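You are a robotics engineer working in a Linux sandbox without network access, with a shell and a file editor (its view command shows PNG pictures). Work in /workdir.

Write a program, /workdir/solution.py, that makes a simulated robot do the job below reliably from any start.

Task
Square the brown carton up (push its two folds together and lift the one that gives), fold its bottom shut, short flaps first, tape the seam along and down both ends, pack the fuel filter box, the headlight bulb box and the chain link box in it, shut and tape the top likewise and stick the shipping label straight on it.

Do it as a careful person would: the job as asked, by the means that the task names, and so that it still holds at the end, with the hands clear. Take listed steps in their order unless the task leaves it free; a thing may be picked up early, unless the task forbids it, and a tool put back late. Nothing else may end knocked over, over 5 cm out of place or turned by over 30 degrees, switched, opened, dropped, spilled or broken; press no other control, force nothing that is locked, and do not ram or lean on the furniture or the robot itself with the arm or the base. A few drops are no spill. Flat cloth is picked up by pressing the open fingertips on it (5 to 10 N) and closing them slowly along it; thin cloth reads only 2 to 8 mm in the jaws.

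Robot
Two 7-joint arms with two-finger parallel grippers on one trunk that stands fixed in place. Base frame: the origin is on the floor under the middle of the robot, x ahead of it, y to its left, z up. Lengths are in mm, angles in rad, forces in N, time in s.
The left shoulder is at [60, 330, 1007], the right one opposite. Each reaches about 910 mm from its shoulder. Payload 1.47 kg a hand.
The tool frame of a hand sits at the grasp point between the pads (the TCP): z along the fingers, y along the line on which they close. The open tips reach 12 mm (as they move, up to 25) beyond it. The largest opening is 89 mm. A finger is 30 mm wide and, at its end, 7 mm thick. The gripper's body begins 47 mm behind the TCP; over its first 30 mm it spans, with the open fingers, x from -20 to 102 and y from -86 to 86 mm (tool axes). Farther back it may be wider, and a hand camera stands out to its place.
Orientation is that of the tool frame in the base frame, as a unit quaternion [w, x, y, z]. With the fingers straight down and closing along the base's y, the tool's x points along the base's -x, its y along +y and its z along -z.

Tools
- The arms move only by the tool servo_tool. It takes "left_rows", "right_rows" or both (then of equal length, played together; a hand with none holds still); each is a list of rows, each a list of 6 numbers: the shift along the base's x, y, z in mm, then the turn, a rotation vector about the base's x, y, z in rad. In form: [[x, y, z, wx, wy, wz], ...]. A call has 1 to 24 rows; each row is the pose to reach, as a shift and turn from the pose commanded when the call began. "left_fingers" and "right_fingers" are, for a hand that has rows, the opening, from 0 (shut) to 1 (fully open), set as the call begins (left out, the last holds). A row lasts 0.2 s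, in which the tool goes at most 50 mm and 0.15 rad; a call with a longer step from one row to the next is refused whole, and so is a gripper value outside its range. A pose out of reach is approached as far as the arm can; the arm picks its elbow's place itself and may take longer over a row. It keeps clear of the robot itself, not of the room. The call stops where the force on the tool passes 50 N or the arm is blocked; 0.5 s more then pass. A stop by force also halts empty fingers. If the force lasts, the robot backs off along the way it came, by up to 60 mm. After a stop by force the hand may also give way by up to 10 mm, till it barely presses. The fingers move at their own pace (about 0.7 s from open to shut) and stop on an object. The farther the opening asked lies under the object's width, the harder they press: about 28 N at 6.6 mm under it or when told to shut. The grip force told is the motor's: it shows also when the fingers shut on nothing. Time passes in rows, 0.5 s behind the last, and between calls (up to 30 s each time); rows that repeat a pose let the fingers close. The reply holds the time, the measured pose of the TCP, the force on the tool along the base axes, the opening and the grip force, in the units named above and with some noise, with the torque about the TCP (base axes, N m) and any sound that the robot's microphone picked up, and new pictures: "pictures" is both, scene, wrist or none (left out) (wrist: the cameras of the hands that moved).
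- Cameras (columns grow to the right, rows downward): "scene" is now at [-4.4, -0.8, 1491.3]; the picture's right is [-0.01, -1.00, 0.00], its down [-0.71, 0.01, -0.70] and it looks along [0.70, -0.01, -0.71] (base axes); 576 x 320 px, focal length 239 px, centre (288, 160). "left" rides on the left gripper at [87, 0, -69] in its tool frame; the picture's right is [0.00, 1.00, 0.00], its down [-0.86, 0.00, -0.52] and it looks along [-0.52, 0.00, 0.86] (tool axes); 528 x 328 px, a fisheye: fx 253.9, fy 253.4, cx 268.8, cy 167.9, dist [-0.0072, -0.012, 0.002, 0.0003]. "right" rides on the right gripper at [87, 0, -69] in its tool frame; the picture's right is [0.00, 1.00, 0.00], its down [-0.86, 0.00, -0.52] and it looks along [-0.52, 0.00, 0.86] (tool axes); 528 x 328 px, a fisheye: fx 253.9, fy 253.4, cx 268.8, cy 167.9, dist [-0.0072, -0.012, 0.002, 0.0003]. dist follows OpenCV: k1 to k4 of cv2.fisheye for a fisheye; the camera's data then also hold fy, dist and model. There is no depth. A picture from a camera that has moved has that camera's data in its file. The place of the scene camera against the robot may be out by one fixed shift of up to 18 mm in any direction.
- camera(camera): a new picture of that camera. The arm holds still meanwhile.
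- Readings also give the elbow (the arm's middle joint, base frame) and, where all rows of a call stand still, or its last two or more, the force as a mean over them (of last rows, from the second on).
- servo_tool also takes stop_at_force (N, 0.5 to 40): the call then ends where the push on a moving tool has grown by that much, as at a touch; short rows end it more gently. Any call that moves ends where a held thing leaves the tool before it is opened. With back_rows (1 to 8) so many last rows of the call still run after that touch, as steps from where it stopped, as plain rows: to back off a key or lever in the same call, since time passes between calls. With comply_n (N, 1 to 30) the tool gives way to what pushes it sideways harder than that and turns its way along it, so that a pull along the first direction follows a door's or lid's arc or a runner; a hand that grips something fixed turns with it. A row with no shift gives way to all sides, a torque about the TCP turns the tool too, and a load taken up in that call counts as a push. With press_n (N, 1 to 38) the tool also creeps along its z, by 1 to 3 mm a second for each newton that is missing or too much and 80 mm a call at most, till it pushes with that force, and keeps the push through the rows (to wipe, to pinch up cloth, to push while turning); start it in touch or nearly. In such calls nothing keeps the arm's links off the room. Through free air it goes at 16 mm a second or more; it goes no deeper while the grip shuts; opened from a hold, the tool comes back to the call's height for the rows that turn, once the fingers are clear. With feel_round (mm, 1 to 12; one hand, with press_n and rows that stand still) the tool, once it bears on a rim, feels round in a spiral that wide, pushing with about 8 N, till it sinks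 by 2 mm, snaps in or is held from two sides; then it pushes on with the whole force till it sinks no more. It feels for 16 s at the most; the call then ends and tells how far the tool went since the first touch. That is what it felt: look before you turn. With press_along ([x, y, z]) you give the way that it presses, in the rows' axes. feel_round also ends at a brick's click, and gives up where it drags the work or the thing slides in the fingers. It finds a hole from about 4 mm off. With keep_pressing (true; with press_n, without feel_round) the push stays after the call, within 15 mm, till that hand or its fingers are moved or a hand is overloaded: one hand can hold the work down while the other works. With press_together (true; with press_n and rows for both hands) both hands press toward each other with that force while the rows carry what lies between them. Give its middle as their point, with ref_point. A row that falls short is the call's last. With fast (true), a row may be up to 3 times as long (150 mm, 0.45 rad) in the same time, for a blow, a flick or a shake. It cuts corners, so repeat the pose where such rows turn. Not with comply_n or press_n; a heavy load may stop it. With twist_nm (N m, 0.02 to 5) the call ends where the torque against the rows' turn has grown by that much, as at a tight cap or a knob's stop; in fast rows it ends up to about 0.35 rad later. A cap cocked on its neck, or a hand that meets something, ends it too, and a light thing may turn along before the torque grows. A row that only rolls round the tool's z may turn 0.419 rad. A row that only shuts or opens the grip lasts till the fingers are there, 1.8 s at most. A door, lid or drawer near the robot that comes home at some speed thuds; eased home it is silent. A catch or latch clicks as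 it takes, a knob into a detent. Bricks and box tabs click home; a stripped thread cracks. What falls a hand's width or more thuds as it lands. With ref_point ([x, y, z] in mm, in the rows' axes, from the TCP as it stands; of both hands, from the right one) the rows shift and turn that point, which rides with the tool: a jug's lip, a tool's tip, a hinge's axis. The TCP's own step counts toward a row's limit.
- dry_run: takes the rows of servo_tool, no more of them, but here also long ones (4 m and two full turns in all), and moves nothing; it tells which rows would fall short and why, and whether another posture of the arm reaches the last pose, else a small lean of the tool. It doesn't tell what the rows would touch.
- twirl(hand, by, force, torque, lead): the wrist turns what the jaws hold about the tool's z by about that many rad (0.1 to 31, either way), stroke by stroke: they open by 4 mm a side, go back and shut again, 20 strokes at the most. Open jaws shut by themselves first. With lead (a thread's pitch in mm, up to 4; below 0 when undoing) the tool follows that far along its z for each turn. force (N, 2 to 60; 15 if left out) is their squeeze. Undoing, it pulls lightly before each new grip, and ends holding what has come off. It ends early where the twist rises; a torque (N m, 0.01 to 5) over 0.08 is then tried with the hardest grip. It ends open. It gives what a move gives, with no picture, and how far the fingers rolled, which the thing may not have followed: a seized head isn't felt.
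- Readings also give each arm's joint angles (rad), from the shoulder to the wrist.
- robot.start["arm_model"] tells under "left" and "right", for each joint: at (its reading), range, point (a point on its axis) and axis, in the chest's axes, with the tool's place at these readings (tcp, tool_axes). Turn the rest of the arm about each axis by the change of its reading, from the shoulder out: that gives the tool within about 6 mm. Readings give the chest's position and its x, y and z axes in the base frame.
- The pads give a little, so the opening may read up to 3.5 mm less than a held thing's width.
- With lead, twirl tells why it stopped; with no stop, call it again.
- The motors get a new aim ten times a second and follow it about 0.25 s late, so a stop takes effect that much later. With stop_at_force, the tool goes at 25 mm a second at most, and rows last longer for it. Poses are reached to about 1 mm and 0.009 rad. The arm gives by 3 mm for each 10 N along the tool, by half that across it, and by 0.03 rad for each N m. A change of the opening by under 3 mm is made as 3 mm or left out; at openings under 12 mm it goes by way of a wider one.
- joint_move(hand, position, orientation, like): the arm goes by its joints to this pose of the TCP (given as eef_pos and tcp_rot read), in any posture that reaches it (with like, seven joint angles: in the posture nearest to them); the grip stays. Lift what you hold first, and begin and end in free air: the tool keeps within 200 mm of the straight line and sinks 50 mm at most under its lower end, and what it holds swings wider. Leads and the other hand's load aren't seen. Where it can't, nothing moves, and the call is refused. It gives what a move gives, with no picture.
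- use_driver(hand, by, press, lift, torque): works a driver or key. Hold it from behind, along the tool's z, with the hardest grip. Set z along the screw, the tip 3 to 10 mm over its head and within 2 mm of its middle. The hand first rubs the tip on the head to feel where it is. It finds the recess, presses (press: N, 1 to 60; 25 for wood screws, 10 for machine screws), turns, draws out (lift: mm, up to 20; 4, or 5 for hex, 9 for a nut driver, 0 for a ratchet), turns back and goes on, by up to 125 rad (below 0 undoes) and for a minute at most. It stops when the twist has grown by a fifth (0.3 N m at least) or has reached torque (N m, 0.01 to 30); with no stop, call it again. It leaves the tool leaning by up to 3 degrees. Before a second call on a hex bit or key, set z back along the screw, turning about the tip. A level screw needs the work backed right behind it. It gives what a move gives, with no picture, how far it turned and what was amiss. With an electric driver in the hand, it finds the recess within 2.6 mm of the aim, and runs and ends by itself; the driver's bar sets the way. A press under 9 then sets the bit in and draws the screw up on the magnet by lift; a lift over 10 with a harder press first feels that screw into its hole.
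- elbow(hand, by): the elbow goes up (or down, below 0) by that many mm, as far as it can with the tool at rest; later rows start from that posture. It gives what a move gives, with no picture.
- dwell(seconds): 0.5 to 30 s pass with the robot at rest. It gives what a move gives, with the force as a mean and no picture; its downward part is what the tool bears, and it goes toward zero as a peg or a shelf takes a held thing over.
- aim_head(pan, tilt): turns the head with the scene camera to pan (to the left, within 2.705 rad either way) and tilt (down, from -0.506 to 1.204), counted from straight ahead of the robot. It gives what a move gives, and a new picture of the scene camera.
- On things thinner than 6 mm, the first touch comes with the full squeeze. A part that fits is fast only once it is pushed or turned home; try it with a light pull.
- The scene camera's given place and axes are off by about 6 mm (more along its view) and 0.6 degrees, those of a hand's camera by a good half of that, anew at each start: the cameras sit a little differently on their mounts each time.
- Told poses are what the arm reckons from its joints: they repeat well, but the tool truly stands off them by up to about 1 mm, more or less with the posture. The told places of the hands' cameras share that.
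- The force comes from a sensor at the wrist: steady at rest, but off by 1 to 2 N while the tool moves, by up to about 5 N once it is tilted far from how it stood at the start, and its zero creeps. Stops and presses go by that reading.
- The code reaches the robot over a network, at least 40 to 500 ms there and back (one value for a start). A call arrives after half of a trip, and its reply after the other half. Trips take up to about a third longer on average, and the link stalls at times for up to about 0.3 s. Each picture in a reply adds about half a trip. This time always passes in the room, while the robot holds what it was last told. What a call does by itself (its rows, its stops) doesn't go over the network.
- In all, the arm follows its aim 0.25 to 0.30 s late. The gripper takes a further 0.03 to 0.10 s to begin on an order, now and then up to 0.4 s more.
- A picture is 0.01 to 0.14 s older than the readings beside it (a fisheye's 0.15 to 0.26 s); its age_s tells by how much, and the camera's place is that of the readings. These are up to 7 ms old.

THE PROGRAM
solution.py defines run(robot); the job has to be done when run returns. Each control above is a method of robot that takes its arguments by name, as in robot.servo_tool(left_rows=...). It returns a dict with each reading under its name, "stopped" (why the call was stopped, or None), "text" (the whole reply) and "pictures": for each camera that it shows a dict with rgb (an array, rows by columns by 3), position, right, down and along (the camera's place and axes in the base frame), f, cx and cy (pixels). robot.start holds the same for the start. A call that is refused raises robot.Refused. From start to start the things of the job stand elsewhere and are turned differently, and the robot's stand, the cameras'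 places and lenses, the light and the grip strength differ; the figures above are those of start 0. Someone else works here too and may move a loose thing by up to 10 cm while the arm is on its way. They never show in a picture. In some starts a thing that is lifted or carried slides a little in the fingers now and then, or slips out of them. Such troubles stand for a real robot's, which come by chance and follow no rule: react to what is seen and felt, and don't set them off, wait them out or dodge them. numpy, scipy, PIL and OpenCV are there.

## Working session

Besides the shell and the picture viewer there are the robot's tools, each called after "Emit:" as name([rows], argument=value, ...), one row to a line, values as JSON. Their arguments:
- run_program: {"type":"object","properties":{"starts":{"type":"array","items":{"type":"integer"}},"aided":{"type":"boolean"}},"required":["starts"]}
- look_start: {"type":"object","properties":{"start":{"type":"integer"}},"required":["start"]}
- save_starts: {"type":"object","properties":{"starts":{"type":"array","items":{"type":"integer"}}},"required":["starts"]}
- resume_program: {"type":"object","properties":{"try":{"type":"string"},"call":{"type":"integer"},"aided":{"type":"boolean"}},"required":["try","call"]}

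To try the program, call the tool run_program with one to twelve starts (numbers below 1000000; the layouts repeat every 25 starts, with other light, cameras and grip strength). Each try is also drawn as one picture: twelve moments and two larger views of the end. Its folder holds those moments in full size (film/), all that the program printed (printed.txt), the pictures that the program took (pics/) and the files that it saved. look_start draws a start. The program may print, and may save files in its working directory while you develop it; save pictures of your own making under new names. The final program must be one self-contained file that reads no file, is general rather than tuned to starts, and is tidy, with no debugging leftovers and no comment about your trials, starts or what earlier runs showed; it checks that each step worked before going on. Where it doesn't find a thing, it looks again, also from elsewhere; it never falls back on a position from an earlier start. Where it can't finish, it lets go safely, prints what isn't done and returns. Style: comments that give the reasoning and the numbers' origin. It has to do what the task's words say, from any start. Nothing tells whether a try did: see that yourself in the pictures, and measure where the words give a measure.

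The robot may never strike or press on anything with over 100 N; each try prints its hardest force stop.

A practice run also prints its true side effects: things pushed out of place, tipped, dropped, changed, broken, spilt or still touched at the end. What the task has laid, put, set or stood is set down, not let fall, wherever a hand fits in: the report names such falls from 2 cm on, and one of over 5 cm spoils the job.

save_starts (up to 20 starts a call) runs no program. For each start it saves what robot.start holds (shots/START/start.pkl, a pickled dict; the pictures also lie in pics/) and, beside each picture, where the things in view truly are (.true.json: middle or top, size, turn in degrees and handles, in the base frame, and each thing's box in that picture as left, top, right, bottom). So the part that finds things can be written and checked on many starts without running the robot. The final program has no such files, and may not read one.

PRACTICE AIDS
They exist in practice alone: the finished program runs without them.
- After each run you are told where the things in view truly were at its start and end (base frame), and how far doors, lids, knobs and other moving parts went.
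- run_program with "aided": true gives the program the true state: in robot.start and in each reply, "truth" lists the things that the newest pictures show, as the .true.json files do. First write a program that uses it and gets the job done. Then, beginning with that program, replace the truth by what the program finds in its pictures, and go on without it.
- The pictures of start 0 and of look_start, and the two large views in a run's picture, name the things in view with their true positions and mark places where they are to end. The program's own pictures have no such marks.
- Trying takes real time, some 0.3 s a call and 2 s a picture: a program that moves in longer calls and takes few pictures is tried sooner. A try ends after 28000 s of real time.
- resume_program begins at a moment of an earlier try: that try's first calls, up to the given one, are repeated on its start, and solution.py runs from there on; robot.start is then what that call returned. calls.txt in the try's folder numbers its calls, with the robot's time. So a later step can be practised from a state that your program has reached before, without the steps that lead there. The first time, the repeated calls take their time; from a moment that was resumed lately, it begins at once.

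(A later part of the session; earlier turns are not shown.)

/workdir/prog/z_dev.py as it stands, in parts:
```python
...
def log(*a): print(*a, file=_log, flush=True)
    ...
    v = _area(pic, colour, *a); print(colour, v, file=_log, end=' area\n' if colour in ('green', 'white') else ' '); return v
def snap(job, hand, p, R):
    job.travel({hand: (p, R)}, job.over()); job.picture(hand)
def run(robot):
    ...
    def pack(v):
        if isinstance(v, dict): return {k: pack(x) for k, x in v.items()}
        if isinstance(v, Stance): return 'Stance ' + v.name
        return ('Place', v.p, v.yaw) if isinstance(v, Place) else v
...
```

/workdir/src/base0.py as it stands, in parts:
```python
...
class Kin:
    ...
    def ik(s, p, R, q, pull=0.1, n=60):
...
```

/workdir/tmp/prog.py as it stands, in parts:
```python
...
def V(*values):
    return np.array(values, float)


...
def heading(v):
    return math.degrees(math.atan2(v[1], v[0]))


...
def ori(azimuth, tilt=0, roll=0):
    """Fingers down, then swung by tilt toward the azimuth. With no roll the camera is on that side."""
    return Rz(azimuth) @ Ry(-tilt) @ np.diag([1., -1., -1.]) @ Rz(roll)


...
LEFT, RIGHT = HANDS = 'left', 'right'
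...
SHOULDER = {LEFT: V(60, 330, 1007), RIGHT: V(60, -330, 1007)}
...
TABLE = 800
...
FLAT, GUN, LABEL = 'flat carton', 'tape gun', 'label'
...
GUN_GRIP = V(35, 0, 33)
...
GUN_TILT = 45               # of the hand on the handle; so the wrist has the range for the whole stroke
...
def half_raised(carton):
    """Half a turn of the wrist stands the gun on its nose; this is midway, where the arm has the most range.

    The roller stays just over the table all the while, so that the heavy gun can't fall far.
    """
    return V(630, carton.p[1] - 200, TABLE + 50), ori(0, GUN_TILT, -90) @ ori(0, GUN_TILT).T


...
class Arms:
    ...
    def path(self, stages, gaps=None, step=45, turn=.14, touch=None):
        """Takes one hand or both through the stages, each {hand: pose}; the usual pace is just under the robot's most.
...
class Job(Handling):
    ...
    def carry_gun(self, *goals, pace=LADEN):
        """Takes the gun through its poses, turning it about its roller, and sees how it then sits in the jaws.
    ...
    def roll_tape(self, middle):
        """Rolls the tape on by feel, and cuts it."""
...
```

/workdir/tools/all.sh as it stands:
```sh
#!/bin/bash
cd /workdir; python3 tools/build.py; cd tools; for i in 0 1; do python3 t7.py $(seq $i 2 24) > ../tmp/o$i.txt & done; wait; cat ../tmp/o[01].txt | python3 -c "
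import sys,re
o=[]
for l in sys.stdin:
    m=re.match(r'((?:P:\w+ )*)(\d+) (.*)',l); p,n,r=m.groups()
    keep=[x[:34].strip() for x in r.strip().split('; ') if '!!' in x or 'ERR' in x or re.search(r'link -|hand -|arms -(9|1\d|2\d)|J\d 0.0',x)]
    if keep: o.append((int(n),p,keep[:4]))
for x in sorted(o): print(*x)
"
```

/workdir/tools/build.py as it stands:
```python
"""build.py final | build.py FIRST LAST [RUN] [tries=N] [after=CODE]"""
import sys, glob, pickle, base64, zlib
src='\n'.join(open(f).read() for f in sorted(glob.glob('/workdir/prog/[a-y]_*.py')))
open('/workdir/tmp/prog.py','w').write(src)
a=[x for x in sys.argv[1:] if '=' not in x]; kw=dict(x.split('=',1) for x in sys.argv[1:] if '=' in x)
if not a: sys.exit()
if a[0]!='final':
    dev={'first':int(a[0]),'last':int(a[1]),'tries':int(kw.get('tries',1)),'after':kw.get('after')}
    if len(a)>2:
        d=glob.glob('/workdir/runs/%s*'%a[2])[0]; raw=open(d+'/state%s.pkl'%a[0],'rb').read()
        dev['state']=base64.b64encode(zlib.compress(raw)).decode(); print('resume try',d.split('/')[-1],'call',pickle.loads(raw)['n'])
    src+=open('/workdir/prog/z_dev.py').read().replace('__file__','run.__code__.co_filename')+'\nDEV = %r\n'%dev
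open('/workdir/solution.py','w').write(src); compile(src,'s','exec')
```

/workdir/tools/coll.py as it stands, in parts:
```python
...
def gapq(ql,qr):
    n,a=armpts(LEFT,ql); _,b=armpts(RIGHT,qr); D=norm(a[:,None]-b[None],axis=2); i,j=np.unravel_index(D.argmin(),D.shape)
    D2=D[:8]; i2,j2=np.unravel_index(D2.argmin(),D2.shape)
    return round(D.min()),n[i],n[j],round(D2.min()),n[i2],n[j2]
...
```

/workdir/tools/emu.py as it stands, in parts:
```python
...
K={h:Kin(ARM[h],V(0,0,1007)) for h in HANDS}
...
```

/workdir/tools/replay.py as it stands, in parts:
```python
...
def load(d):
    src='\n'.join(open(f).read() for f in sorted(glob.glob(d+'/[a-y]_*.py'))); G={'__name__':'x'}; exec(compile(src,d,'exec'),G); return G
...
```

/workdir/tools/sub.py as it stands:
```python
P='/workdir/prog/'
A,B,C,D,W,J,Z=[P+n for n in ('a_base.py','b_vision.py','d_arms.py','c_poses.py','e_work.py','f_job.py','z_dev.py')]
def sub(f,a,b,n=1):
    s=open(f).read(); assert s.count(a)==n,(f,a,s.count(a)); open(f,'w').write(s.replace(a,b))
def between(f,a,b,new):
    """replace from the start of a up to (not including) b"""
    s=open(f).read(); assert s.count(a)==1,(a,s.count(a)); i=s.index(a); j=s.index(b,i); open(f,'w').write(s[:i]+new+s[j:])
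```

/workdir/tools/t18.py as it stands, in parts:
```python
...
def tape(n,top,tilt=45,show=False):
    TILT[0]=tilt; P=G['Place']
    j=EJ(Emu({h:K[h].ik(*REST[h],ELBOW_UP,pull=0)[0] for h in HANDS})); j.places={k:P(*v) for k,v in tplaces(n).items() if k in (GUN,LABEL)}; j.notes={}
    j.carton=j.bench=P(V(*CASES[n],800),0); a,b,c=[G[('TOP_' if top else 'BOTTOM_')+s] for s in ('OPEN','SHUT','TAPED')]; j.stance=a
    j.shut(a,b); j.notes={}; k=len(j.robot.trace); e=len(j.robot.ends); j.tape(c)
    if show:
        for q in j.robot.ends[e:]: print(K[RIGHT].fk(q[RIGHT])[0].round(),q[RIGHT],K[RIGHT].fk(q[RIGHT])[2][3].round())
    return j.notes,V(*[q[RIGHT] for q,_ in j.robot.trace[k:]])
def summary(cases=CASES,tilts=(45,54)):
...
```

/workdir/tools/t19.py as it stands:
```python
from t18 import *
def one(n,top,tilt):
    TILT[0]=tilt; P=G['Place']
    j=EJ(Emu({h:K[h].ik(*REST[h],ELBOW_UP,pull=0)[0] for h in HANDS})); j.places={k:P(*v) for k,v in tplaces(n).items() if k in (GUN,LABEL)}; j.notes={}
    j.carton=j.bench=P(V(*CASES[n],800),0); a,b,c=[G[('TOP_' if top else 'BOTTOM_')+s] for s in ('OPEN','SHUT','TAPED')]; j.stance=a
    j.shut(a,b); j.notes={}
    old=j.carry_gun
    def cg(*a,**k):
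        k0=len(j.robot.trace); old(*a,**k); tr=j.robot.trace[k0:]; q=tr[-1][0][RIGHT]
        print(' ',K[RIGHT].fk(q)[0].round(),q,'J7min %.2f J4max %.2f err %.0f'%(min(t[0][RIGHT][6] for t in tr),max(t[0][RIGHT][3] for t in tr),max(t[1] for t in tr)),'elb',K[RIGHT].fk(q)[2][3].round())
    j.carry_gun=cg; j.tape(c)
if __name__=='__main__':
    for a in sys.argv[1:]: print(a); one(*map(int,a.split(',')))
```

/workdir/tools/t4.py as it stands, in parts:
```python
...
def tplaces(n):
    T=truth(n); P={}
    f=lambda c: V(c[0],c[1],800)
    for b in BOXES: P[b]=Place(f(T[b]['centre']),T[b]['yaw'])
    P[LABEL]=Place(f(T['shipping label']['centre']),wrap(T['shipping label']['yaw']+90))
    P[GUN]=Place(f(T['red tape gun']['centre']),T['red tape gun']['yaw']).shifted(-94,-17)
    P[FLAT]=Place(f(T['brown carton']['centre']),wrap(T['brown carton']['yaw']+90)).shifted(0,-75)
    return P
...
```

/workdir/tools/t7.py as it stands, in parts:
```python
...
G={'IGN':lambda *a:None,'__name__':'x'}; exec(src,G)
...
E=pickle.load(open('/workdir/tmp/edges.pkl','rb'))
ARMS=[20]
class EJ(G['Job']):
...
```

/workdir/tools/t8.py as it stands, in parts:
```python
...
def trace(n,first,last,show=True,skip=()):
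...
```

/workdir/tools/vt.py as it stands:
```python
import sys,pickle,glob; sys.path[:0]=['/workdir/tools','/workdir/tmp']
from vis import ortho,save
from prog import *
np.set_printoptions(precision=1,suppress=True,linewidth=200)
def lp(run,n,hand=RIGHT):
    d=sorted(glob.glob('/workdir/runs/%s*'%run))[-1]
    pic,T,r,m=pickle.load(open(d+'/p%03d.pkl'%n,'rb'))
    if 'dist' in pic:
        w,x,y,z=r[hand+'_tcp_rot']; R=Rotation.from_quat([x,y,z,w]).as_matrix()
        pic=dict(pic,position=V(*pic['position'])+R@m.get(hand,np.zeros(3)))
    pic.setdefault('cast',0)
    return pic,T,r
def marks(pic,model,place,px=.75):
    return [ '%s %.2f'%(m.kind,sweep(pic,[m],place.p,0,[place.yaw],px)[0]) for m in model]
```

```bash
cd /workdir/tools; grep -n "def joint_move" -A14 emu.py; grep -n "def ik" -A25 *.py | head -50; python3 - <<'EOF'
from vt import *
np.set_printoptions(precision=2,suppress=True,linewidth=200)
for d in sorted(glob.glob('/workdir/runs/058*'))[:5]:
    R=pickle.load(open(d+'/recs.pkl','rb'))
    for i,(n,c,r,T) in enumerate(R):
        if c[0].startswith('unwind') and r['right_gripper_force']>12 and r['right_finger_gap']>15 and c[1].split(':')[0] in ('tape','return_gun','weigh_gun'):
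            print(d[-3:],n,c[1],V(*r['right_eef_pos']).round(),V(*R[i-1][2]['right_joint angles']),V(*r['right_joint angles']))
EOF
```

```text
29:    def joint_move(s,hand,position,orientation,like):
30-        s.cmd[hand]=V(*position),q2R(orientation); s.q[hand]=K[hand].ik(*s.cmd[hand],like,pull=0)[0]; return s.rep()
31-    def servo_tool(s,**kw):
32-        c0=dict(s.cmd); hs=[h for h in HANDS if h+'_rows' in kw]
33-        for i in range(len(kw[hs[0]+'_rows'])):
34-            err=0
35-            for h in hs:
36-                r=kw[h+'_rows'][i]; s.cmd[h]=c0[h][0]+r[:3],rv(r[3:])@c0[h][1]; s.q[h],e=step(h,s.q[h],*s.cmd[h]); err=max(err,e)
37-            s.trace.append((dict(s.q),err))
38-        s.ends.append(dict(s.q)); return s.rep()
39-def unpack(v):
40-    if isinstance(v, dict): return {k: unpack(x) for k, x in v.items()}
41-    return Place(v[1], v[2]) if isinstance(v, tuple) and len(v) == 3 and isinstance(v[0], str) else v
42-if __name__=='__main__':
43-    st=pickle.load(open('/workdir/runs/040_start2/state2.pkl','rb')); recs={n:r for n,c,r,T in pickle.load(open('/workdir/runs/040_start2/recs.pkl','rb'))}
104 144 tape:1401 [ 502. -494. 1066.] [ 0.43 -0.67 -0.82  2.52 -0.41  0.38 -1.7 ] [ 0.73 -0.95 -1.03  2.46 -0.98  0.61 -1.31]
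104 217 tape:1409 [ 502. -464. 1213.] [ 0.72 -0.84 -0.72  2.15 -0.64  0.9  -1.4 ] [ 0.65 -0.8  -0.69  2.15 -0.56  0.86 -1.46]
104 427 tape:1401 [ 503. -493. 1065.] [ 0.42 -0.67 -0.81  2.52 -0.41  0.38 -1.7 ] [ 0.74 -0.95 -1.03  2.46 -0.98  0.61 -1.3 ]
104 495 tape:1409 [ 504. -463. 1141.] [ 0.47 -0.74 -0.68  2.38 -0.46  0.62 -1.55] [ 0.91 -1.07 -0.87  2.31 -1.01  0.92 -1.18]
106 152 tape:1401 [ 492. -502. 1065.] [ 0.38 -0.69 -0.8   2.54 -0.38  0.4  -1.75] [ 0.72 -1.01 -1.03  2.47 -1.    0.65 -1.32]
106 226 tape:1409 [ 493. -471. 1214.] [ 0.73 -0.89 -0.72  2.15 -0.67  0.94 -1.4 ] [ 0.56 -0.78 -0.65  2.17 -0.48  0.85 -1.52]
106 421 tape:1401 [ 500. -502. 1065.] [ 0.41 -0.67 -0.82  2.52 -0.37  0.39 -1.75] [ 0.75 -0.99 -1.05  2.45 -1.02  0.64 -1.3 ]
106 494 tape:1409 [ 500. -471. 1141.] [ 0.53 -0.79 -0.73  2.36 -0.54  0.66 -1.51] [ 0.91 -1.09 -0.87  2.31 -1.02  0.94 -1.2 ]
107 203 tape:1401 [ 539. -522. 1065.] [ 0.29 -0.4  -0.69  2.4   0.2   0.33 -2.18] [ 0.87 -0.87 -1.17  2.33 -0.95  0.56 -1.37]
107 280 tape:1409 [ 540. -492. 1215.] [ 0.87 -0.78 -0.87  2.02 -0.66  0.89 -1.44] [ 0.87 -0.77 -0.88  2.02 -0.66  0.88 -1.45]
107 475 tape:1401 [ 543. -522. 1065.] [ 0.31 -0.39 -0.71  2.39  0.21  0.33 -2.2 ] [ 0.88 -0.85 -1.18  2.32 -0.93  0.55 -1.38]
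107 551 tape:1409 [ 543. -491. 1141.] [ 0.61 -0.62 -0.84  2.24 -0.44  0.58 -1.6 ] [ 0.95 -0.92 -1.    2.19 -0.92  0.8  -1.3 ]
113 143 tape:1401 [ 499. -495. 1065.] [ 0.36 -0.65 -0.75  2.54 -0.31  0.38 -1.78] [ 0.73 -0.96 -1.03  2.47 -0.98  0.62 -1.31]
113 174 tape:1409 [ 499. -464. 1214.] [ 0.72 -0.85 -0.72  2.15 -0.64  0.91 -1.4 ] [ 0.66 -0.81 -0.69  2.16 -0.57  0.87 -1.45]
113 206 tape:1401 [ 498. -495. 1065.] [ 0.37 -0.66 -0.77  2.54 -0.32  0.37 -1.78] [ 0.73 -0.96 -1.03  2.47 -0.98  0.62 -1.32]
113 275 tape:1409 [ 499. -464. 1213.] [ 0.73 -0.86 -0.72  2.15 -0.67  0.92 -1.38] [ 0.67 -0.82 -0.69  2.16 -0.59  0.88 -1.43]
113 471 tape:1401 [ 508. -492. 1065.] [ 0.38 -0.62 -0.76  2.52 -0.3   0.36 -1.78] [ 0.75 -0.94 -1.04  2.45 -0.99  0.59 -1.29]
113 542 tape:1409 [ 507. -462. 1142.] [ 0.45 -0.71 -0.66  2.37 -0.42  0.61 -1.57] [ 0.93 -1.06 -0.88  2.3  -1.01  0.92 -1.18]
```

```bash
cd /workdir/tools; cat > t21.py <<'EOF'
from t19 import *
for a in sys.argv[1:]:
    az,tilt,roll,x,dy=eval(a); print(a)
    G['half_raised']=lambda c:(V(x,c.p[1]-dy,850),ori(az,tilt,roll)@ori(0,45).T)
    o=Emu.joint_move
    def jm(s,hand,**k):
        r=o(s,hand,**k)
        if hand==RIGHT: print('   unwind',s.q[hand])
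        return r
    Emu.joint_move=jm; one(7,1,45); Emu.joint_move=o
EOF
python3 t21.py 0,10,-80,600,220 0,10,-90,570,200
```

```text
0,10,-80,600,220
   unwind [-0.41 -0.29 -0.25  1.97  0.31  1.23 -1.09]
  [ 519. -563.  983.] [-0.21  0.03 -0.29  2.01  0.11  0.96 -1.96] J7min -1.99 J4max 2.01 err 0 elb [ 114. -357. 1298.]
   unwind [ 1.23 -0.48 -1.54  1.99 -0.49  1.04 -1.53]
  [ 621. -478. 1004.] [ 1.39  0.07 -1.63  2.22 -1.89  0.36 -2.  ] J7min -2.19 J4max 2.22 err 0 elb [ 115. -323. 1300.]
  [ 549. -383. 1032.] [ 2.89  0.37 -3.    2.6  -0.09  0.1  -3.  ] J7min -3.00 J4max 2.60 err 86 elb [   7. -309. 1299.]
  [ 540.   -1. 1057.] [ 1.98  0.5  -1.31  1.84 -0.53  0.92 -2.34] J7min -2.34 J4max 1.92 err 0 elb [  46. -171. 1258.]
  [ 541. -344. 1156.] [ 3.    0.5  -3.    2.3  -0.21  0.6  -3.  ] J7min -3.00 J4max 2.35 err 90 elb [ -32. -310. 1289.]
  [ 519. -563.  983.] [ 2.51 -0.03 -3.    2.01  0.1   0.96 -1.94] J7min -3.00 J4max 2.57 err 103 elb [ 113. -360. 1298.]
   unwind [-0.32  0.03 -0.18  2.01  0.11  0.96 -1.95]
   unwind [-0.41 -0.29 -0.25  1.97  0.31  1.23 -1.09]
0,10,-90,570,200
   unwind [-0.41 -0.29 -0.25  1.97  0.31  1.23 -1.09]
  [ 512. -551.  987.] [-0.22 -0.01 -0.26  2.04  0.09  0.96 -2.1 ] J7min -2.12 J4max 2.04 err 0 elb [ 103. -354. 1301.]
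   unwind [ 1.18 -0.54 -1.45  2.01 -0.56  1.08 -1.63]
  [ 620. -478. 1004.] [ 1.34 -0.17 -1.49  2.25 -1.92  0.57 -2.12] J7min -2.22 J4max 2.25 err 0 elb [ 100. -387. 1296.]
  [ 540. -411. 1039.] [ 0.96 -0.87 -1.11  2.47 -1.15  0.53 -2.53] J7min -2.67 J4max 2.47 err 0 elb [ -20. -528. 1214.]
  [ 540.   -1. 1057.] [ 1.23  0.21 -0.36  1.79 -0.96  1.16 -2.1 ] J7min -2.10 J4max 1.87 err 0 elb [ 114. -234. 1284.]
  [ 540. -426. 1155.] [ 0.98 -0.88 -0.86  2.24 -1.02  0.87 -2.69] J7min -2.69 J4max 2.27 err 0 elb [ -20. -521. 1221.]
  [ 512. -551.  987.] [ 1.16 -0.48 -1.46  2.02 -0.5   1.05 -1.68] J7min -2.65 J4max 2.46 err 0 elb [  55. -471. 1269.]
   unwind [-0.28 -0.01 -0.2   2.04  0.1   0.96 -2.1 ]
   unwind [-0.41 -0.29 -0.25  1.97  0.31  1.23 -1.09]
```

```bash
cd /workdir/tools; grep -n "import" emu.py; grep -n "def ik" -A22 ../src/*.py kin.py 2>/dev/null | cut -d- -f3- | head -30; python3 - <<'EOF'
from t18 import *
for p in ((502,-494,1066),(539,-522,1065)):
    p=V(*p); sw=math.radians(heading(p-SHOULDER[RIGHT])); E=G['ELBOW_OUT']
    print(K[RIGHT].ik(p,ori(0,45,-90),[sw+E[0],*E[1:]],pull=0)[0])
for n in range(25): print(n,[ (v[0][:2].round(),round(v[1])) for k,v in tplaces(n).items() if k==GUN],end='')
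EOF
```

```text
1:import sys; sys.path[:0]=['/workdir/tools','/workdir/tmp','/workdir/src']
2:from base0 import Kin, ARM, logR, rv, R2q, q2R
3:from prog import *
4:import pickle
../src/base0.py:40:    def ik(s, p, R, q, pull=0.1, n=60):
        q = np.array(q, float)
        for it in range(n):
            p1, R1, P, A = s.fk(q)
            e = np.r_[(p - p1) / 300, logR(R @ R1.T)]
            J = np.vstack([np.cross(A, p1 - P).T / 300, A.T])
            Ji = J.T @ np.linalg.inv(J @ J.T + 1e-3 * np.eye(6))
            g = np.zeros(7); g[2] = -q[2]
            g += 8 * (np.maximum(s.rng[:, 0] + .4 - q, 0) - np.maximum(q - s.rng[:, 1] + .4, 0))
            dq = Ji @ e + (pull if it < n - 8 else 0) * (np.eye(7) - Ji @ J) @ g
            q = np.clip(q + dq * min(1, 0.4 / (abs(dq).max() + 1e-9)), s.rng[:, 0], s.rng[:, 1])
        p1, R1, P, A = s.fk(q)
        return q, norm(p - p1) + 300 * norm(logR(R @ R1.T))
    def posture(s, p, R):
        best = None
        az = math.atan2(p[1] - s.pt[0][1], p[0] - s.pt[0][0]) * s.ax[0][2]
        for j7 in (0, 2, -2):
            for j6 in (1.2, -0.3):
                q, e = s.ik(p, R, [az, 0, 0, 1.5, 0, j6, j7], pull=0.3)
                c = e + abs(q[2]) + abs(q[4]) + 0.3 * abs(q[6])
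                if best is None or c < best[0]: best = (c, q, e)
        return best[1], best[2]

[ 0.71 -0.92 -1.02  2.47 -0.93  0.58 -1.34]
[ 0.84 -0.82 -1.16  2.34 -0.89  0.52 -1.4 ]
0 [(array([ 587., -616.]), 23)]1 [(array([ 549., -595.]), 11)]2 [(array([ 469., -609.]), 10)]3 [(array([ 579., -581.]), 15)]4 [(array([ 494., -504.]), 4)]5 [(array([ 523., -590.]), -5)]6 [(array([ 455., -556.]), 13)]7 [(array([ 569., -709.]), 10)]8 [(array([ 483., -637.]), 16)]9 [(array([ 466., -664.]), 1)]10 [(array([ 533., -688.]), -2)]11 [(array([ 569., -659.]), 10)]12 [(array([ 518., -664.]), 21)]13 [(array([ 469., -609.]), 10)]14 [(array([ 569., -609.]), 10)]15 [(array([ 516., -583.]), -6)]16 [(array([ 519., -659.]), 10)]17 [(array([ 515., -703.]), 11)]18 [(array([ 482., -538.]), -10)]19 [(array([ 483., -679.]), 5)]20 [(array([ 519., -609.]), 10)]21 [(array([ 475., -539.]), 27)]22 [(array([ 443., -658.]), 6)]23 [(array([ 528., -570.]), 18)]24 [(array([ 472., -575.]), 2)]
```

```bash
cd /workdir/tools; cat > t20.py <<'EOF'
from t18 import *
from multiprocessing import Pool
def f(a):
    az,tilt,roll,x,dy,z=a[:6]
    G['half_raised']=lambda c:(V(x,c.p[1]-dy,800+z),ori(az,tilt,roll)@ori(0,45).T)
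    G['ELBOW_OUT']=a[6] if len(a)>6 else (1, -.8, -.8, 2.2, -.7, .9, -1)
    j6=[]; old=EJ.carry_gun
    def cg(s,*a,**k):
        k0=len(s.robot.trace); G['Job'].carry_gun(s,*a,**k); j6.append(min(t[0][RIGHT][5] for t in s.robot.trace[k0:]))
    EJ.carry_gun=cg
    W,lo,hi=summary((22,7,4),(45,54)); W.pop('arms',0); return a,W,lo[[4,6]],hi[[3,4]],'J6',V(*j6).reshape(-1,6).min(0)
if __name__=='__main__':
    with Pool(2) as p:
        for r in p.imap(f,[eval(a) for a in sys.argv[1:]]): print(*r)
EOF
time python3 t20.py 0,45,-90,630,180,186 0,45,-90,630,180,110 0,30,-90,610,180,90 "0,25,-90,600,180,90,(1,-1.2,-1,2.3,-1.1,.9,-1)" "0,25,-80,600,180,90,(1,-1.2,-1,2.3,-1.1,.9,-1)" "0,25,-100,600,180,90,(1,-1.2,-1,2.3,-1.1,.9,-1)"
```

```text
(0, 45, -90, 630, 180, 186) {'rJ7': (0.23, 'carry_gun:1459', 22, 0, 45)} [-1.99 -2.83] [2.78 2.  ] J6 [0.26 0.55 0.52 1.11 0.86 0.48]
(0, 45, -90, 630, 180, 110) {'rJ7': (0.12, 'carry_gun:1459', 7, 0, 45)} [-1.99 -2.93] [2.78 2.  ] J6 [0.22 0.38 0.51 1.11 0.86 0.22]
(0, 30, -90, 610, 180, 90) {'rJ7': (0.24, 'carry_gun:1459', 22, 0, 45)} [-1.99 -2.82] [2.77 2.24] J6 [0.29 0.58 0.53 1.11 0.87 0.56]
(0, 25, -90, 600, 180, 90, (1, -1.2, -1, 2.3, -1.1, 0.9, -1)) {} [-2.03 -2.73] [2.76 2.24] J6 [0.29 0.9  0.73 1.07 1.05 0.8 ]
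(0, 25, -80, 600, 180, 90, (1, -1.2, -1, 2.3, -1.1, 0.9, -1)) {} [-2.03 -2.74] [2.76 2.24] J6 [0.28 0.88 0.71 1.07 1.03 0.78]
(0, 25, -100, 600, 180, 90, (1, -1.2, -1, 2.3, -1.1, 0.9, -1)) {} [-2.03 -2.73] [2.75 2.24] J6 [0.29 0.92 0.75 1.07 1.06 0.82]
real	0m54.024s
user	1m34.922s
sys	0m0.059s
```

```bash
cd /workdir/tools; cat coll.py; cat > t22.py <<'EOF'
from t18 import *
from multiprocessing import Pool
ARMS[0]=100
def f(a):
    az,tilt,roll,x,dy,z=a[:6]
    G['half_raised']=lambda c:(V(x,c.p[1]-dy,800+z),ori(az,tilt,roll)@ori(0,45).T)
    G['ELBOW_OUT']=a[6] if len(a)>6 else (1, -.8, -.8, 2.2, -.7, .9, -1)
    o=[]
    for n in (22,7,4):
        for top in (0,1):
            for t in (45,54):
                notes,q=tape(n,top,t); o.append(min(v[0] for (who,what),v in notes.items() if what=='arms' and who.startswith(('roll','carry'))))
    return a,V(*o).round()
if __name__=='__main__':
    with Pool(2) as p:
        for r in p.imap(f,[eval(a) for a in sys.argv[1:]]): print(*r)
EOF
time python3 t22.py 0,45,-90,630,180,186  "0,25,-90,600,180,90,(1,-1.2,-1,2.3,-1.1,.9,-1)" "0,25,-90,600,180,90,(1,-1,-.9,2.3,-.9,.9,-1)" 0,30,-90,610,180,90
```

```text
from emu import *
def armpts(h,q):
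    p,R,P,A=K[h].fk(V(*q)); z=R[:,2]; f=A[4]*np.sign(A[4]@(P[5]-P[3])); C=P[5]-f*((P[5]-P[3])@f)
    names=['elb']+['fore%d'%i for i in range(7)]+['hand%d'%i for i in range(6)]+['cam']
    return names,np.vstack([P[3],np.linspace(C+60*f,P[5],7),np.linspace(p-270*z,p-70*z,6),p+R@CAMERA])
def gapq(ql,qr):
    n,a=armpts(LEFT,ql); _,b=armpts(RIGHT,qr); D=norm(a[:,None]-b[None],axis=2); i,j=np.unravel_index(D.argmin(),D.shape)
    D2=D[:8]; i2,j2=np.unravel_index(D2.argmin(),D2.shape)
    return round(D.min()),n[i],n[j],round(D2.min()),n[i2],n[j2]
if __name__=='__main__':
    import glob
    for d in sorted(glob.glob('/workdir/runs/%s*'%sys.argv[1])):
        R=[r for r in pickle.load(open(d+'/recs.pkl','rb')) if r[1][0].startswith(('roll_to','tape'))]
        g=[(gapq(r[2]['left_joint angles'],r[2]['right_joint angles']),r[0]) for r in R]
        if g: print(d[-7:],min(g),min(g,key=lambda x:x[0][3]),g[-1])
(0, 45, -90, 630, 180, 186) [23. 38. 23. 38. 22. 38. 22. 38. 22. 38. 22. 38.]
(0, 25, -90, 600, 180, 90, (1, -1.2, -1, 2.3, -1.1, 0.9, -1)) [23. 38. 23. 38. 22. 38. 22. 38. 22. 38. 22. 38.]
(0, 25, -90, 600, 180, 90, (1, -1, -0.9, 2.3, -0.9, 0.9, -1)) [23. 38. 23. 38. 22. 38. 22. 38. 22. 38. 22. 38.]
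(0, 30, -90, 610, 180, 90) [23. 38. 23. 38. 22. 38. 22. 38. 22. 38. 22. 38.]
real	0m31.332s
user	0m59.880s
sys	0m0.096s
```

```bash
cd /workdir/tools; cat > t22.py <<'EOF'
from t18 import *
from coll import gapq
from multiprocessing import Pool
def f(a):
    az,tilt,roll,x,dy,z=a[:6]
    G['half_raised']=lambda c:(V(x,c.p[1]-dy,800+z),ori(az,tilt,roll)@ori(0,45).T)
    G['ELBOW_OUT']=a[6] if len(a)>6 else (1, -.8, -.8, 2.2, -.7, .9, -1)
    o=[]
    def rt(s,m):
        k=len(s.robot.trace); G['Job'].roll_tape(s,m); o.append(min(gapq(q[LEFT],q[RIGHT])[3] for q,_ in s.robot.trace[k::3]))
    EJ.roll_tape=rt
    for n in (22,7,4):
        for top in (0,1):
            for t in (45,54): tape(n,top,t)
    return a,o
if __name__=='__main__':
    with Pool(2) as p:
        for r in p.imap(f,[eval(a) for a in sys.argv[1:]]): print(*r)
EOF
time python3 t22.py 0,45,-90,630,180,186  "0,25,-90,600,180,90,(1,-1.2,-1,2.3,-1.1,.9,-1)" "0,25,-90,600,180,90,(1,-1,-.9,2.3,-.9,.9,-1)" 0,30,-90,610,180,90
```

```text
(0, 45, -90, 630, 180, 186) [161, 174, 160, 172, 156, 144, 151, 136, 153, 147, 147, 138]
(0, 25, -90, 600, 180, 90, (1, -1.2, -1, 2.3, -1.1, 0.9, -1)) [157, 167, 155, 163, 143, 124, 133, 111, 143, 131, 130, 114]
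(0, 25, -90, 600, 180, 90, (1, -1, -0.9, 2.3, -0.9, 0.9, -1)) [158, 170, 157, 167, 150, 133, 142, 123, 147, 137, 137, 124]
(0, 30, -90, 610, 180, 90) [160, 173, 160, 171, 155, 143, 150, 135, 152, 144, 144, 134]
real	0m29.104s
user	0m56.802s
sys	0m0.108s
```

```bash
cd /workdir/tools; cat > /tmp/e.py <<'EOF'
import sys; sys.path.insert(0,'/workdir/tools')
from sub import *
sub(D,"V(630, carton.p[1] - 200, TABLE + 50), ori(0, GUN_TILT, -90) @ ori(0, GUN_TILT).T","V(610, carton.p[1] - 180, TABLE + 90), ori(0, 30, -90) @ ori(0, GUN_TILT).T")
sub(D,"The roller stays just over the table all the while","The roller stays low over the table all the while")
sub(Z,"def snap(job","""_seat = gun_seat
def gun_seat(pic, pose):
    t = time.time(); s = _seat(pic, pose); log('# seat', s, '%.1fs' % (time.time() - t)); return s
def snap(job""")
sub(Z,"        if isinstance(v, Stance): return 'Stance ' + v.name","        if isinstance(v, Seat): return None\n        if isinstance(v, Stance): return 'Stance ' + v.name")
EOF
python3 /tmp/e.py; ./all.sh; python3 t18.py; cat vt.py | head -30; python3 - <<'EOF'
from vt import *
import time
def pose_of(r):
    w,x,y,z=r['right_tcp_rot']; return V(*r['right_eef_pos']),Rotation.from_quat([x,y,z,w]).as_matrix()
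for d in sorted(glob.glob('/workdir/runs/056*')):
    o=[]; run=d.split('/')[-1]
    for n,c,r,T in pickle.load(open(d+'/recs.pkl','rb')):
        g=T.get('red tape gun')
        if c[0].startswith('picture') and g and r['right_gripper_force']>12 and r['right_finger_gap']>15 and len(o)<3:
            try: pic=lp(run,n)[0]
            except Exception as e: continue
            p,R=pose_of(r); t=time.time(); seat=gun_seat(pic,(p,R))
            o.append('%d true %s est %s %.1fs'%(n,((R@ori(0,45).T).T@(V(*g['centre'])-p)+GUN_GRIP-(93.5,17,29)).round(),tuple(seat),time.time()-t))
    print(run,'; '.join(o))
EOF
```

```text
8 P:fuel  ['10:close_in:30 lhand -0.28']
{'rJ7': (0.16, 'carry_gun:1459', 10, 0, 54), 'arms': (5.65, 'hold_aside:1420', 19, 1, 45)}
[-0.55 -1.27 -1.59  1.03 -2.04  0.15 -2.89]
[ 1.57  0.72  0.43  2.77  2.24  1.82 -0.01]
import sys,pickle,glob; sys.path[:0]=['/workdir/tools','/workdir/tmp']
from vis import ortho,save
from prog import *
np.set_printoptions(precision=1,suppress=True,linewidth=200)
def lp(run,n,hand=RIGHT):
    d=sorted(glob.glob('/workdir/runs/%s*'%run))[-1]
    pic,T,r,m=pickle.load(open(d+'/p%03d.pkl'%n,'rb'))
    if 'dist' in pic:
        w,x,y,z=r[hand+'_tcp_rot']; R=Rotation.from_quat([x,y,z,w]).as_matrix()
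        pic=dict(pic,position=V(*pic['position'])+R@m.get(hand,np.zeros(3)))
    pic.setdefault('cast',0)
    return pic,T,r
def marks(pic,model,place,px=.75):
    return [ '%s %.2f'%(m.kind,sweep(pic,[m],place.p,0,[place.yaw],px)[0]) for m in model]
056_start50 149 true [ 2. -1. -0.] est (4, 47) 0.2s; 158 true [ 2.  2. -2.] est (3, 47) 0.2s; 224 true [ 3.  1. -2.] est (5, 47) 0.2s
056_start53 166 true [ 2. -1.  0.] est (2, 45) 0.2s; 175 true [ 3.  1. -1.] est (2, 45) 0.2s; 239 true [ 3.  1. -1.] est (4, 47) 0.2s
056_start54 152 true [ 0.  0. -0.] est (2, 46) 0.2s; 161 true [-0.  0. -1.] est (2, 46) 0.2s; 226 true [ 1. -0. -0.] est (2, 45) 0.2s
056_start55 147 true [-1.  0.  0.] est (1, 45) 0.2s; 156 true [0. 0. 0.] est (1, 45) 0.2s; 220 true [1. 0. 0.] est (3, 46) 0.2s
056_start56 153 true [3. 1. 1.] est (3, 46) 0.2s; 162 true [ 3.  0. -1.] est (4, 47) 0.2s; 228 true [ 3. -0.  0.] est (4, 46) 0.2s
056_start57 214 true [ 1. -0. -0.] est (1, 46) 0.2s; 223 true [ 2. -0.  0.] est (3, 45) 0.2s; 289 true [2. 0. 0.] est (4, 46) 0.2s
056_start60 173 true [ 1. -0. -0.] est (2, 45) 0.2s; 182 true [1. 1. 0.] est (2, 45) 0.2s; 243 true [ 2. -1. -0.] est (2, 45) 0.2s
056_start62 164 true [-0. -0.  0.] est (1, 46) 0.2s; 173 true [-1.  1.  0.] est (0, 45) 0.2s; 237 true [-0. -1.  1.] est (2, 47) 0.2s
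056_start68 152 true [ 2. -0.  0.] est (1, 45) 0.2s; 161 true [1. 0. 0.] est (2, 45) 0.2s; 225 true [ 2. -0.  0.] est (3, 45) 0.2s
056_start69 172 true [2. 0. 0.] est (2, 45) 0.2s; 219 true [1. 0. 0.] est (4, 46) 0.2s; 228 true [ 1.  0. -0.] est (2, 46) 0.2s
056_start71 168 true [-0.  1.  0.] est (5, 46) 0.2s; 177 true [2. 0. 2.] est (3, 46) 0.2s; 234 true [ 2. -0.  1.] est (5, 46) 0.2s
056_start72 152 true [-1.  0.  1.] est (1, 45) 0.2s; 161 true [-0.  0.  1.] est (1, 45) 0.2s; 226 true [-0. -0.  0.] est (1, 46) 0.2s
```

```bash
cd /workdir/tools; cat > slips.py <<'EOF'
from vt import *
for run in sys.argv[1:]:
  for d in sorted(glob.glob('/workdir/runs/%s*'%run)):
    R=pickle.load(open(d+'/recs.pkl','rb')); t0={}
    for i in range(1,len(R)):
        n,c,r,T=R[i]; p=R[i-1][2]
        for h in HANDS:
            held=lambda r:r[h+'_gripper_force']>12 and r[h+'_finger_gap']>15
            if held(r) and not held(p): t0[h]=r['clock']
            if held(p) and r[h+'_finger_gap']<10:
                name='red tape gun' if h==RIGHT else None
                after=next((x[3][name] for x in R[i+3:] if name in x[3] and x[1][0].startswith('picture')),None) if name else None
                print(d[-12:],n,h,[x.split(':')[0] for x in c[:3]],'t %.0f-%.0f'%(p['clock']-t0[h],r['clock']-t0[h]),V(*p[h+'_eef_pos']).round(),V(*r[h+'_eef_pos']).round(),after and (V(*after['centre']).round(),after['yaw'],after['tilt']))
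EOF
python3 slips.py 052 056 057 058; cd ..; python3 tools/build.py 0 15 tries=6
```

```text
/052_start57 214 right ['put_back', 'tape', 'dev'] t 118-123 [ 552. -423. 1194.] [ 602. -704. 1106.] None
/056_start56 435 right ['tape', 'dev', 'dev'] t 5-8 [ 487. -549.  912.] [ 492. -527.  987.] (array([ 520., -609.,  829.]), 39.0, 0)
/056_start57 128 left ['travel', 'park', 'clear_away'] t 2-4 [606. -67. 912.] [ 612.    4. 1032.] None
/056_start60 394 left ['take', 'pick_box', 'pack'] t 0-2 [522. 259. 835.] [522. 260. 915.] None
/056_start69 173 right ['tape', 'dev', 'dev'] t 4-7 [ 516. -677.  913.] [ 484. -624.  977.] (array([ 547., -643.,  829.]), -6.0, 0)
/057_start59 383 left ['travel', 'pack', 'dev'] t 3-5 [450. 200. 914.] [ 454.  154. 1050.] None
/057_start59 403 left ['take', 'pick_box', 'pack'] t 0-2 [455. 191. 834.] [455. 191. 914.] None
/057_start59 516 right ['tape', 'dev', 'dev'] t 55-60 [ 482. -460. 1142.] [ 502. -662.  913.] (array([ 558., -674.,  829.]), 22.0, 0)
/057_start65 380 left ['travel', 'pack', 'dev'] t 3-5 [489. 285. 914.] [ 489.  270. 1050.] None
/057_start65 397 left ['take', 'pick_box', 'pack'] t 0-1 [486. 285. 835.] [486. 285. 896.] None
/057_start73 68 left ['travel', 'park', 'clear_away'] t 3-8 [503.  34. 930.] [505. 419. 880.] None
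/057_start73 360 left ['take', 'pick_box', 'pack'] t 0-2 [520. 421. 850.] [519. 420. 925.] None
/057_start76 304 left ['travel', 'pack', 'dev'] t 3-6 [493.  45. 930.] [ 493.   30. 1051.] None
/057_start76 432 right ['tape', 'dev', 'dev'] t 2-4 [ 589. -590.  913.] [ 569. -571.  946.] (array([ 626., -589.,  829.]), 7.0, 0)
058_start117 142 right ['tape', 'dev', 'dev'] t 2-4 [ 548. -696.  913.] [ 533. -645.  957.] (array([ 571., -687.,  829.]), 14.0, 0)
058_start119 372 right ['tape', 'dev', 'dev'] t 123-128 [ 438. -508. 1213.] [ 508. -661.  929.] (array([ 553., -698.,  829.]), -1.0, 0)
058_start121 166 right ['take', 'pick_gun', 'tape'] t 0-2 [ 508. -522.  833.] [ 508. -523.  913.] (array([ 557., -508.,  829.]), 44.0, 0)
058_start121 231 right ['tape', 'dev', 'dev'] t 41-47 [ 490. -248. 1225.] [ 488. -501. 1214.] None
```

Emit:
run_program(starts=[113,114,117,119,121,100,101,102,103,105,108,109], aided=true)

```text
start 113: the program ran to its end; ended at 1239 s after 607 calls; force stops 0; side effects: none; picture: runs/059_start113/film.png
truly, at the start (base frame, mm): brown carton middle [550.0, -185.0, 802.0], turned -90.0 degrees; fuel filter box middle [493.0, 77.0, 822.0], turned -108.0 degrees; brown carton inside top [508.0, -185.0, 878.0], turned -90.0 degrees; headlight bulb box middle [435.0, 227.0, 820.0], turned 59.0 degrees; chain link box middle [531.0, 204.0, 814.0], turned 98.0 degrees; shipping label middle [622.0, 40.0, 875.0], turned -90.0 degrees; brown carton front bottom flap middle [464.0, -185.0, 802.0], turned to 0.0 degrees (shut 90.0, open 0.0); brown carton left bottom flap middle [468.0, -155.0, 808.0], turned to 0.0 degrees (shut 90.0, open 0.0); brown carton back bottom flap middle [464.0, -335.0, 811.0], turned to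 0.0 degrees (shut 90.0, open 0.0); brown carton left wall middle [550.0, -155.0, 808.0], turned to 2.0 degrees (shut 90.0, open 0.0); brown carton back wall middle [550.0, -335.0, 811.0], turned to 178.0 degrees (shut 90.0, open 0.0); brown carton left top flap middle [632.0, -155.0, 808.0], turned to 0.0 degrees (shut 90.0, open 0.0); brown carton front top flap middle [636.0, -185.0, 802.0], turned to 0.0 degrees (shut 90.0, open 0.0); brown carton back top flap middle [636.0, -335.0, 811.0], turned to 0.0 degrees (shut 90.0, open 0.0); label stand middle [640.0, 40.0, 837.0], turned -90.0 degrees; red tape gun middle [559.0, -576.0, 829.0], turned 10.0 degrees
truly, at the end (base frame, mm): brown carton middle [584.0, -182.0, 850.0], turned -91.0 degrees; shipping label middle [542.0, -185.0, 900.0], turned 180.0 degrees; label stand middle [640.0, 40.0, 837.0], turned -90.0 degrees; brown carton left top flap middle [509.0, -113.0, 894.0], turned to 89.7 degrees (shut 90.0, open 0.0); brown carton left wall middle [510.0, -74.0, 850.0], turned to 89.2 degrees (shut 90.0, open 0.0); red tape gun middle [560.0, -579.0, 829.0], turned 10.0 degrees; brown carton front top flap middle [546.0, -181.0, 898.0], turned to 90.0 degrees (shut 90.0, open 0.0); brown carton back top flap middle [469.0, -181.0, 898.0], turned to 89.9 degrees (shut 90.0, open 0.0); brown carton back wall middle [431.0, -181.0, 850.0], turned to 90.8 degrees (shut 90.0, open 0.0); brown carton right wall middle [505.0, -288.0, 850.0], turned to 89.2 degrees (shut 90.0, open 0.0); brown carton back bottom flap middle [469.0, -181.0, 802.0], turned to 90.0 degrees (shut 90.0, open 0.0); brown carton right top flap middle [506.0, -250.0, 894.0], turned to 89.7 degrees (shut 90.0, open 0.0)
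truly, parts that move: brown carton front bottom flap turns from 90 (shut) to 0 (open) degrees: 0 at the start, 0 to 90.3 on the way, 90 at the end; brown carton left bottom flap turns from 90 (shut) to 0 (open) degrees: 0 at the start, 0 to 90 on the way, 89.7 at the end; brown carton back bottom flap turns from 90 (shut) to 0 (open) degrees: 0 at the start, 0 to 90.3 on the way, 90 at the end; brown carton left wall turns from 90 (shut) to 0 (open) degrees: 2 at the start, 2 to 135 on the way, 89.2 at the end; brown carton back wall turns from 90 (shut) to 0 (open) degrees: 178 at the start, 45 to 178 on the way, 90.8 at the end; brown carton left top flap turns from 90 (shut) to 0 (open) degrees: 0 at the start, 0 to 90 on the way, 89.7 at the end; brown carton front top flap turns from 90 (shut) to 0 (open) degrees: 0 at the start, -1.3 to 90.3 on the way, 90 at the end; brown carton back top flap turns from 90 (shut) to 0 (open) degrees: 0 at the start, -1.2 to 90.3 on the way, 89.9 at the end
SETBACK pack the headlight bulb box the jaws missed the headlight bulb box

start 114: the program ran to its end; ended at 1127 s after 587 calls; force stops 0; side effects: none; picture: runs/059_start114/film.png
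truly, at the start (base frame, mm): fuel filter box middle [523.0, -15.0, 822.0], turned 33.0 degrees; brown carton inside top [635.0, -190.0, 879.0], turned -84.0 degrees; headlight bulb box middle [683.0, 176.0, 820.0], turned -163.0 degrees; chain link box middle [597.0, 89.0, 814.0], turned 123.0 degrees; shipping label middle [722.0, 40.0, 875.0], turned -90.0 degrees; brown carton front bottom flap middle [591.0, -195.0, 802.0], turned to -0.0 degrees (shut 90.0, open 0.0); brown carton left bottom flap middle [591.0, -165.0, 808.0], turned to 0.0 degrees (shut 90.0, open 0.0); brown carton back bottom flap middle [606.0, -344.0, 811.0], turned to 0.0 degrees (shut 90.0, open 0.0); brown carton left wall middle [673.0, -156.0, 808.0], turned to 2.0 degrees (shut 90.0, open 0.0); brown carton back wall middle [692.0, -335.0, 811.0], turned to 178.0 degrees (shut 90.0, open 0.0); brown carton left top flap middle [755.0, -147.0, 808.0], turned to 0.0 degrees (shut 90.0, open 0.0); brown carton front top flap middle [762.0, -177.0, 802.0], turned to -0.0 degrees (shut 90.0, open 0.0); brown carton back top flap middle [778.0, -326.0, 811.0], turned to 0.0 degrees (shut 90.0, open 0.0)
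truly, at the end (base frame, mm): brown carton middle [625.0, -180.0, 850.0], turned -90.0 degrees; shipping label middle [581.0, -179.0, 900.0], turned -180.0 degrees; brown carton left wall middle [548.0, -73.0, 850.0], turned to 89.5 degrees (shut 90.0, open 0.0); red tape gun middle [654.0, -577.0, 829.0], turned 10.0 degrees; label stand middle [740.0, 40.0, 837.0], turned -90.0 degrees; brown carton back top flap middle [509.0, -180.0, 898.0], turned to 89.9 degrees (shut 90.0, open 0.0); brown carton front top flap middle [587.0, -179.0, 898.0], turned to 90.0 degrees (shut 90.0, open 0.0); brown carton back wall middle [471.0, -180.0, 850.0], turned to 90.5 degrees (shut 90.0, open 0.0); brown carton right wall middle [547.0, -287.0, 850.0], turned to 89.5 degrees (shut 90.0, open 0.0); brown carton right top flap middle [547.0, -248.0, 894.0], turned to 89.7 degrees (shut 90.0, open 0.0)
truly, parts that move: brown carton front bottom flap turns from 90 (shut) to 0 (open) degrees: -0 at the start, -0 to 90.3 on the way, 90 at the end; brown carton left bottom flap turns from 90 (shut) to 0 (open) degrees: 0 at the start, 0 to 90 on the way, 89.7 at the end; brown carton back bottom flap turns from 90 (shut) to 0 (open) degrees: 0 at the start, 0 to 90.3 on the way, 90 at the end; brown carton left wall turns from 90 (shut) to 0 (open) degrees: 2 at the start, 2 to 135 on the way, 89.5 at the end; brown carton back wall turns from 90 (shut) to 0 (open) degrees: 178 at the start, 45 to 178 on the way, 90.5 at the end; brown carton left top flap turns from 90 (shut) to 0 (open) degrees: 0 at the start, 0 to 90 on the way, 89.7 at the end; brown carton front top flap turns from 90 (shut) to 0 (open) degrees: -0 at the start, -1.1 to 90.3 on the way, 90 at the end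; brown carton back top flap turns from 90 (shut) to 0 (open) degrees: 0 at the start, -1.1 to 90.3 on the way, 89.9 at the end

start 117: the program ran to its end; ended at 1103 s after 622 calls; force stops 0; side effects: none; picture: runs/059_start117/film.png
truly, at the start (base frame, mm): fuel filter box middle [576.0, 212.0, 822.0], turned -141.0 degrees; brown carton inside top [533.0, -251.0, 878.0], turned -113.0 degrees; headlight bulb box middle [569.0, 99.0, 820.0], turned -26.0 degrees; chain link box middle [468.0, 0.0, 814.0], turned 165.0 degrees; shipping label middle [672.0, -10.0, 875.0], turned -90.0 degrees; brown carton back bottom flap middle [434.0, -372.0, 811.0], turned to 0.0 degrees (shut 90.0, open 0.0); brown carton front bottom flap middle [493.0, -234.0, 802.0], turned to 0.0 degrees (shut 90.0, open 0.0); brown carton right bottom flap middle [425.0, -401.0, 804.0], turned to -0.0 degrees (shut 90.0, open 0.0); brown carton left bottom flap middle [508.0, -208.0, 808.0], turned to 0.0 degrees (shut 90.0, open 0.0); brown carton back wall middle [513.0, -406.0, 811.0], turned to 178.0 degrees (shut 90.0, open 0.0); brown carton left wall middle [584.0, -240.0, 808.0], turned to 2.0 degrees (shut 90.0, open 0.0); brown carton back top flap middle [592.0, -440.0, 811.0], turned to 0.0 degrees (shut 90.0, open 0.0); brown carton front top flap middle [651.0, -302.0, 802.0], turned to 0.0 degrees (shut 90.0, open 0.0); brown carton left top flap middle [660.0, -273.0, 808.0], turned to 0.0 degrees (shut 90.0, open 0.0); label stand middle [690.0, -10.0, 837.0], turned -90.0 degrees
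truly, at the end (base frame, mm): brown carton middle [585.0, -207.0, 850.0], turned -90.0 degrees; shipping label middle [542.0, -208.0, 900.0], turned -179.0 degrees; red tape gun middle [597.0, -670.0, 829.0], turned 11.0 degrees; brown carton left wall middle [508.0, -103.0, 850.0], turned to 88.1 degrees (shut 90.0, open 0.0); brown carton left top flap middle [509.0, -141.0, 894.0], turned to 89.7 degrees (shut 90.0, open 0.0); label stand middle [690.0, -10.0, 837.0], turned -90.0 degrees; brown carton front top flap middle [547.0, -207.0, 898.0], turned to 90.0 degrees (shut 90.0, open 0.0); brown carton back top flap middle [470.0, -212.0, 898.0], turned to 89.9 degrees (shut 90.0, open 0.0); brown carton back wall middle [432.0, -212.0, 850.0], turned to 91.9 degrees (shut 90.0, open 0.0); brown carton right top flap middle [507.0, -278.0, 894.0], turned to 89.7 degrees (shut 90.0, open 0.0)
truly, parts that move: brown carton back bottom flap turns from 90 (shut) to 0 (open) degrees: 0 at the start, 0 to 90.3 on the way, 90 at the end; brown carton front bottom flap turns from 90 (shut) to 0 (open) degrees: 0 at the start, 0 to 90.3 on the way, 90 at the end; brown carton right bottom flap turns from 90 (shut) to 0 (open) degrees: -0 at the start, -0 to 90 on the way, 89.7 at the end; brown carton left bottom flap turns from 90 (shut) to 0 (open) degrees: 0 at the start, 0 to 90 on the way, 89.7 at the end; brown carton back wall turns from 90 (shut) to 0 (open) degrees: 178 at the start, 45 to 178 on the way, 91.9 at the end; brown carton left wall turns from 90 (shut) to 0 (open) degrees: 2 at the start, 2 to 135 on the way, 88.1 at the end; brown carton back top flap turns from 90 (shut) to 0 (open) degrees: 0 at the start, -1.3 to 90.3 on the way, 89.9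 at the end; brown carton front top flap turns from 90 (shut) to 0 (open) degrees: 0 at the start, -1.3 to 90.3 on the way, 90 at the end
SETBACK pack the headlight bulb box the jaws missed the headlight bulb box
SETBACK pack the headlight bulb box the fingers have no room at the headlight bulb box

start 119: the program ran to its end; ended at 1352 s after 768 calls; force stops 0; side effects: none; picture: runs/059_start119/film.png
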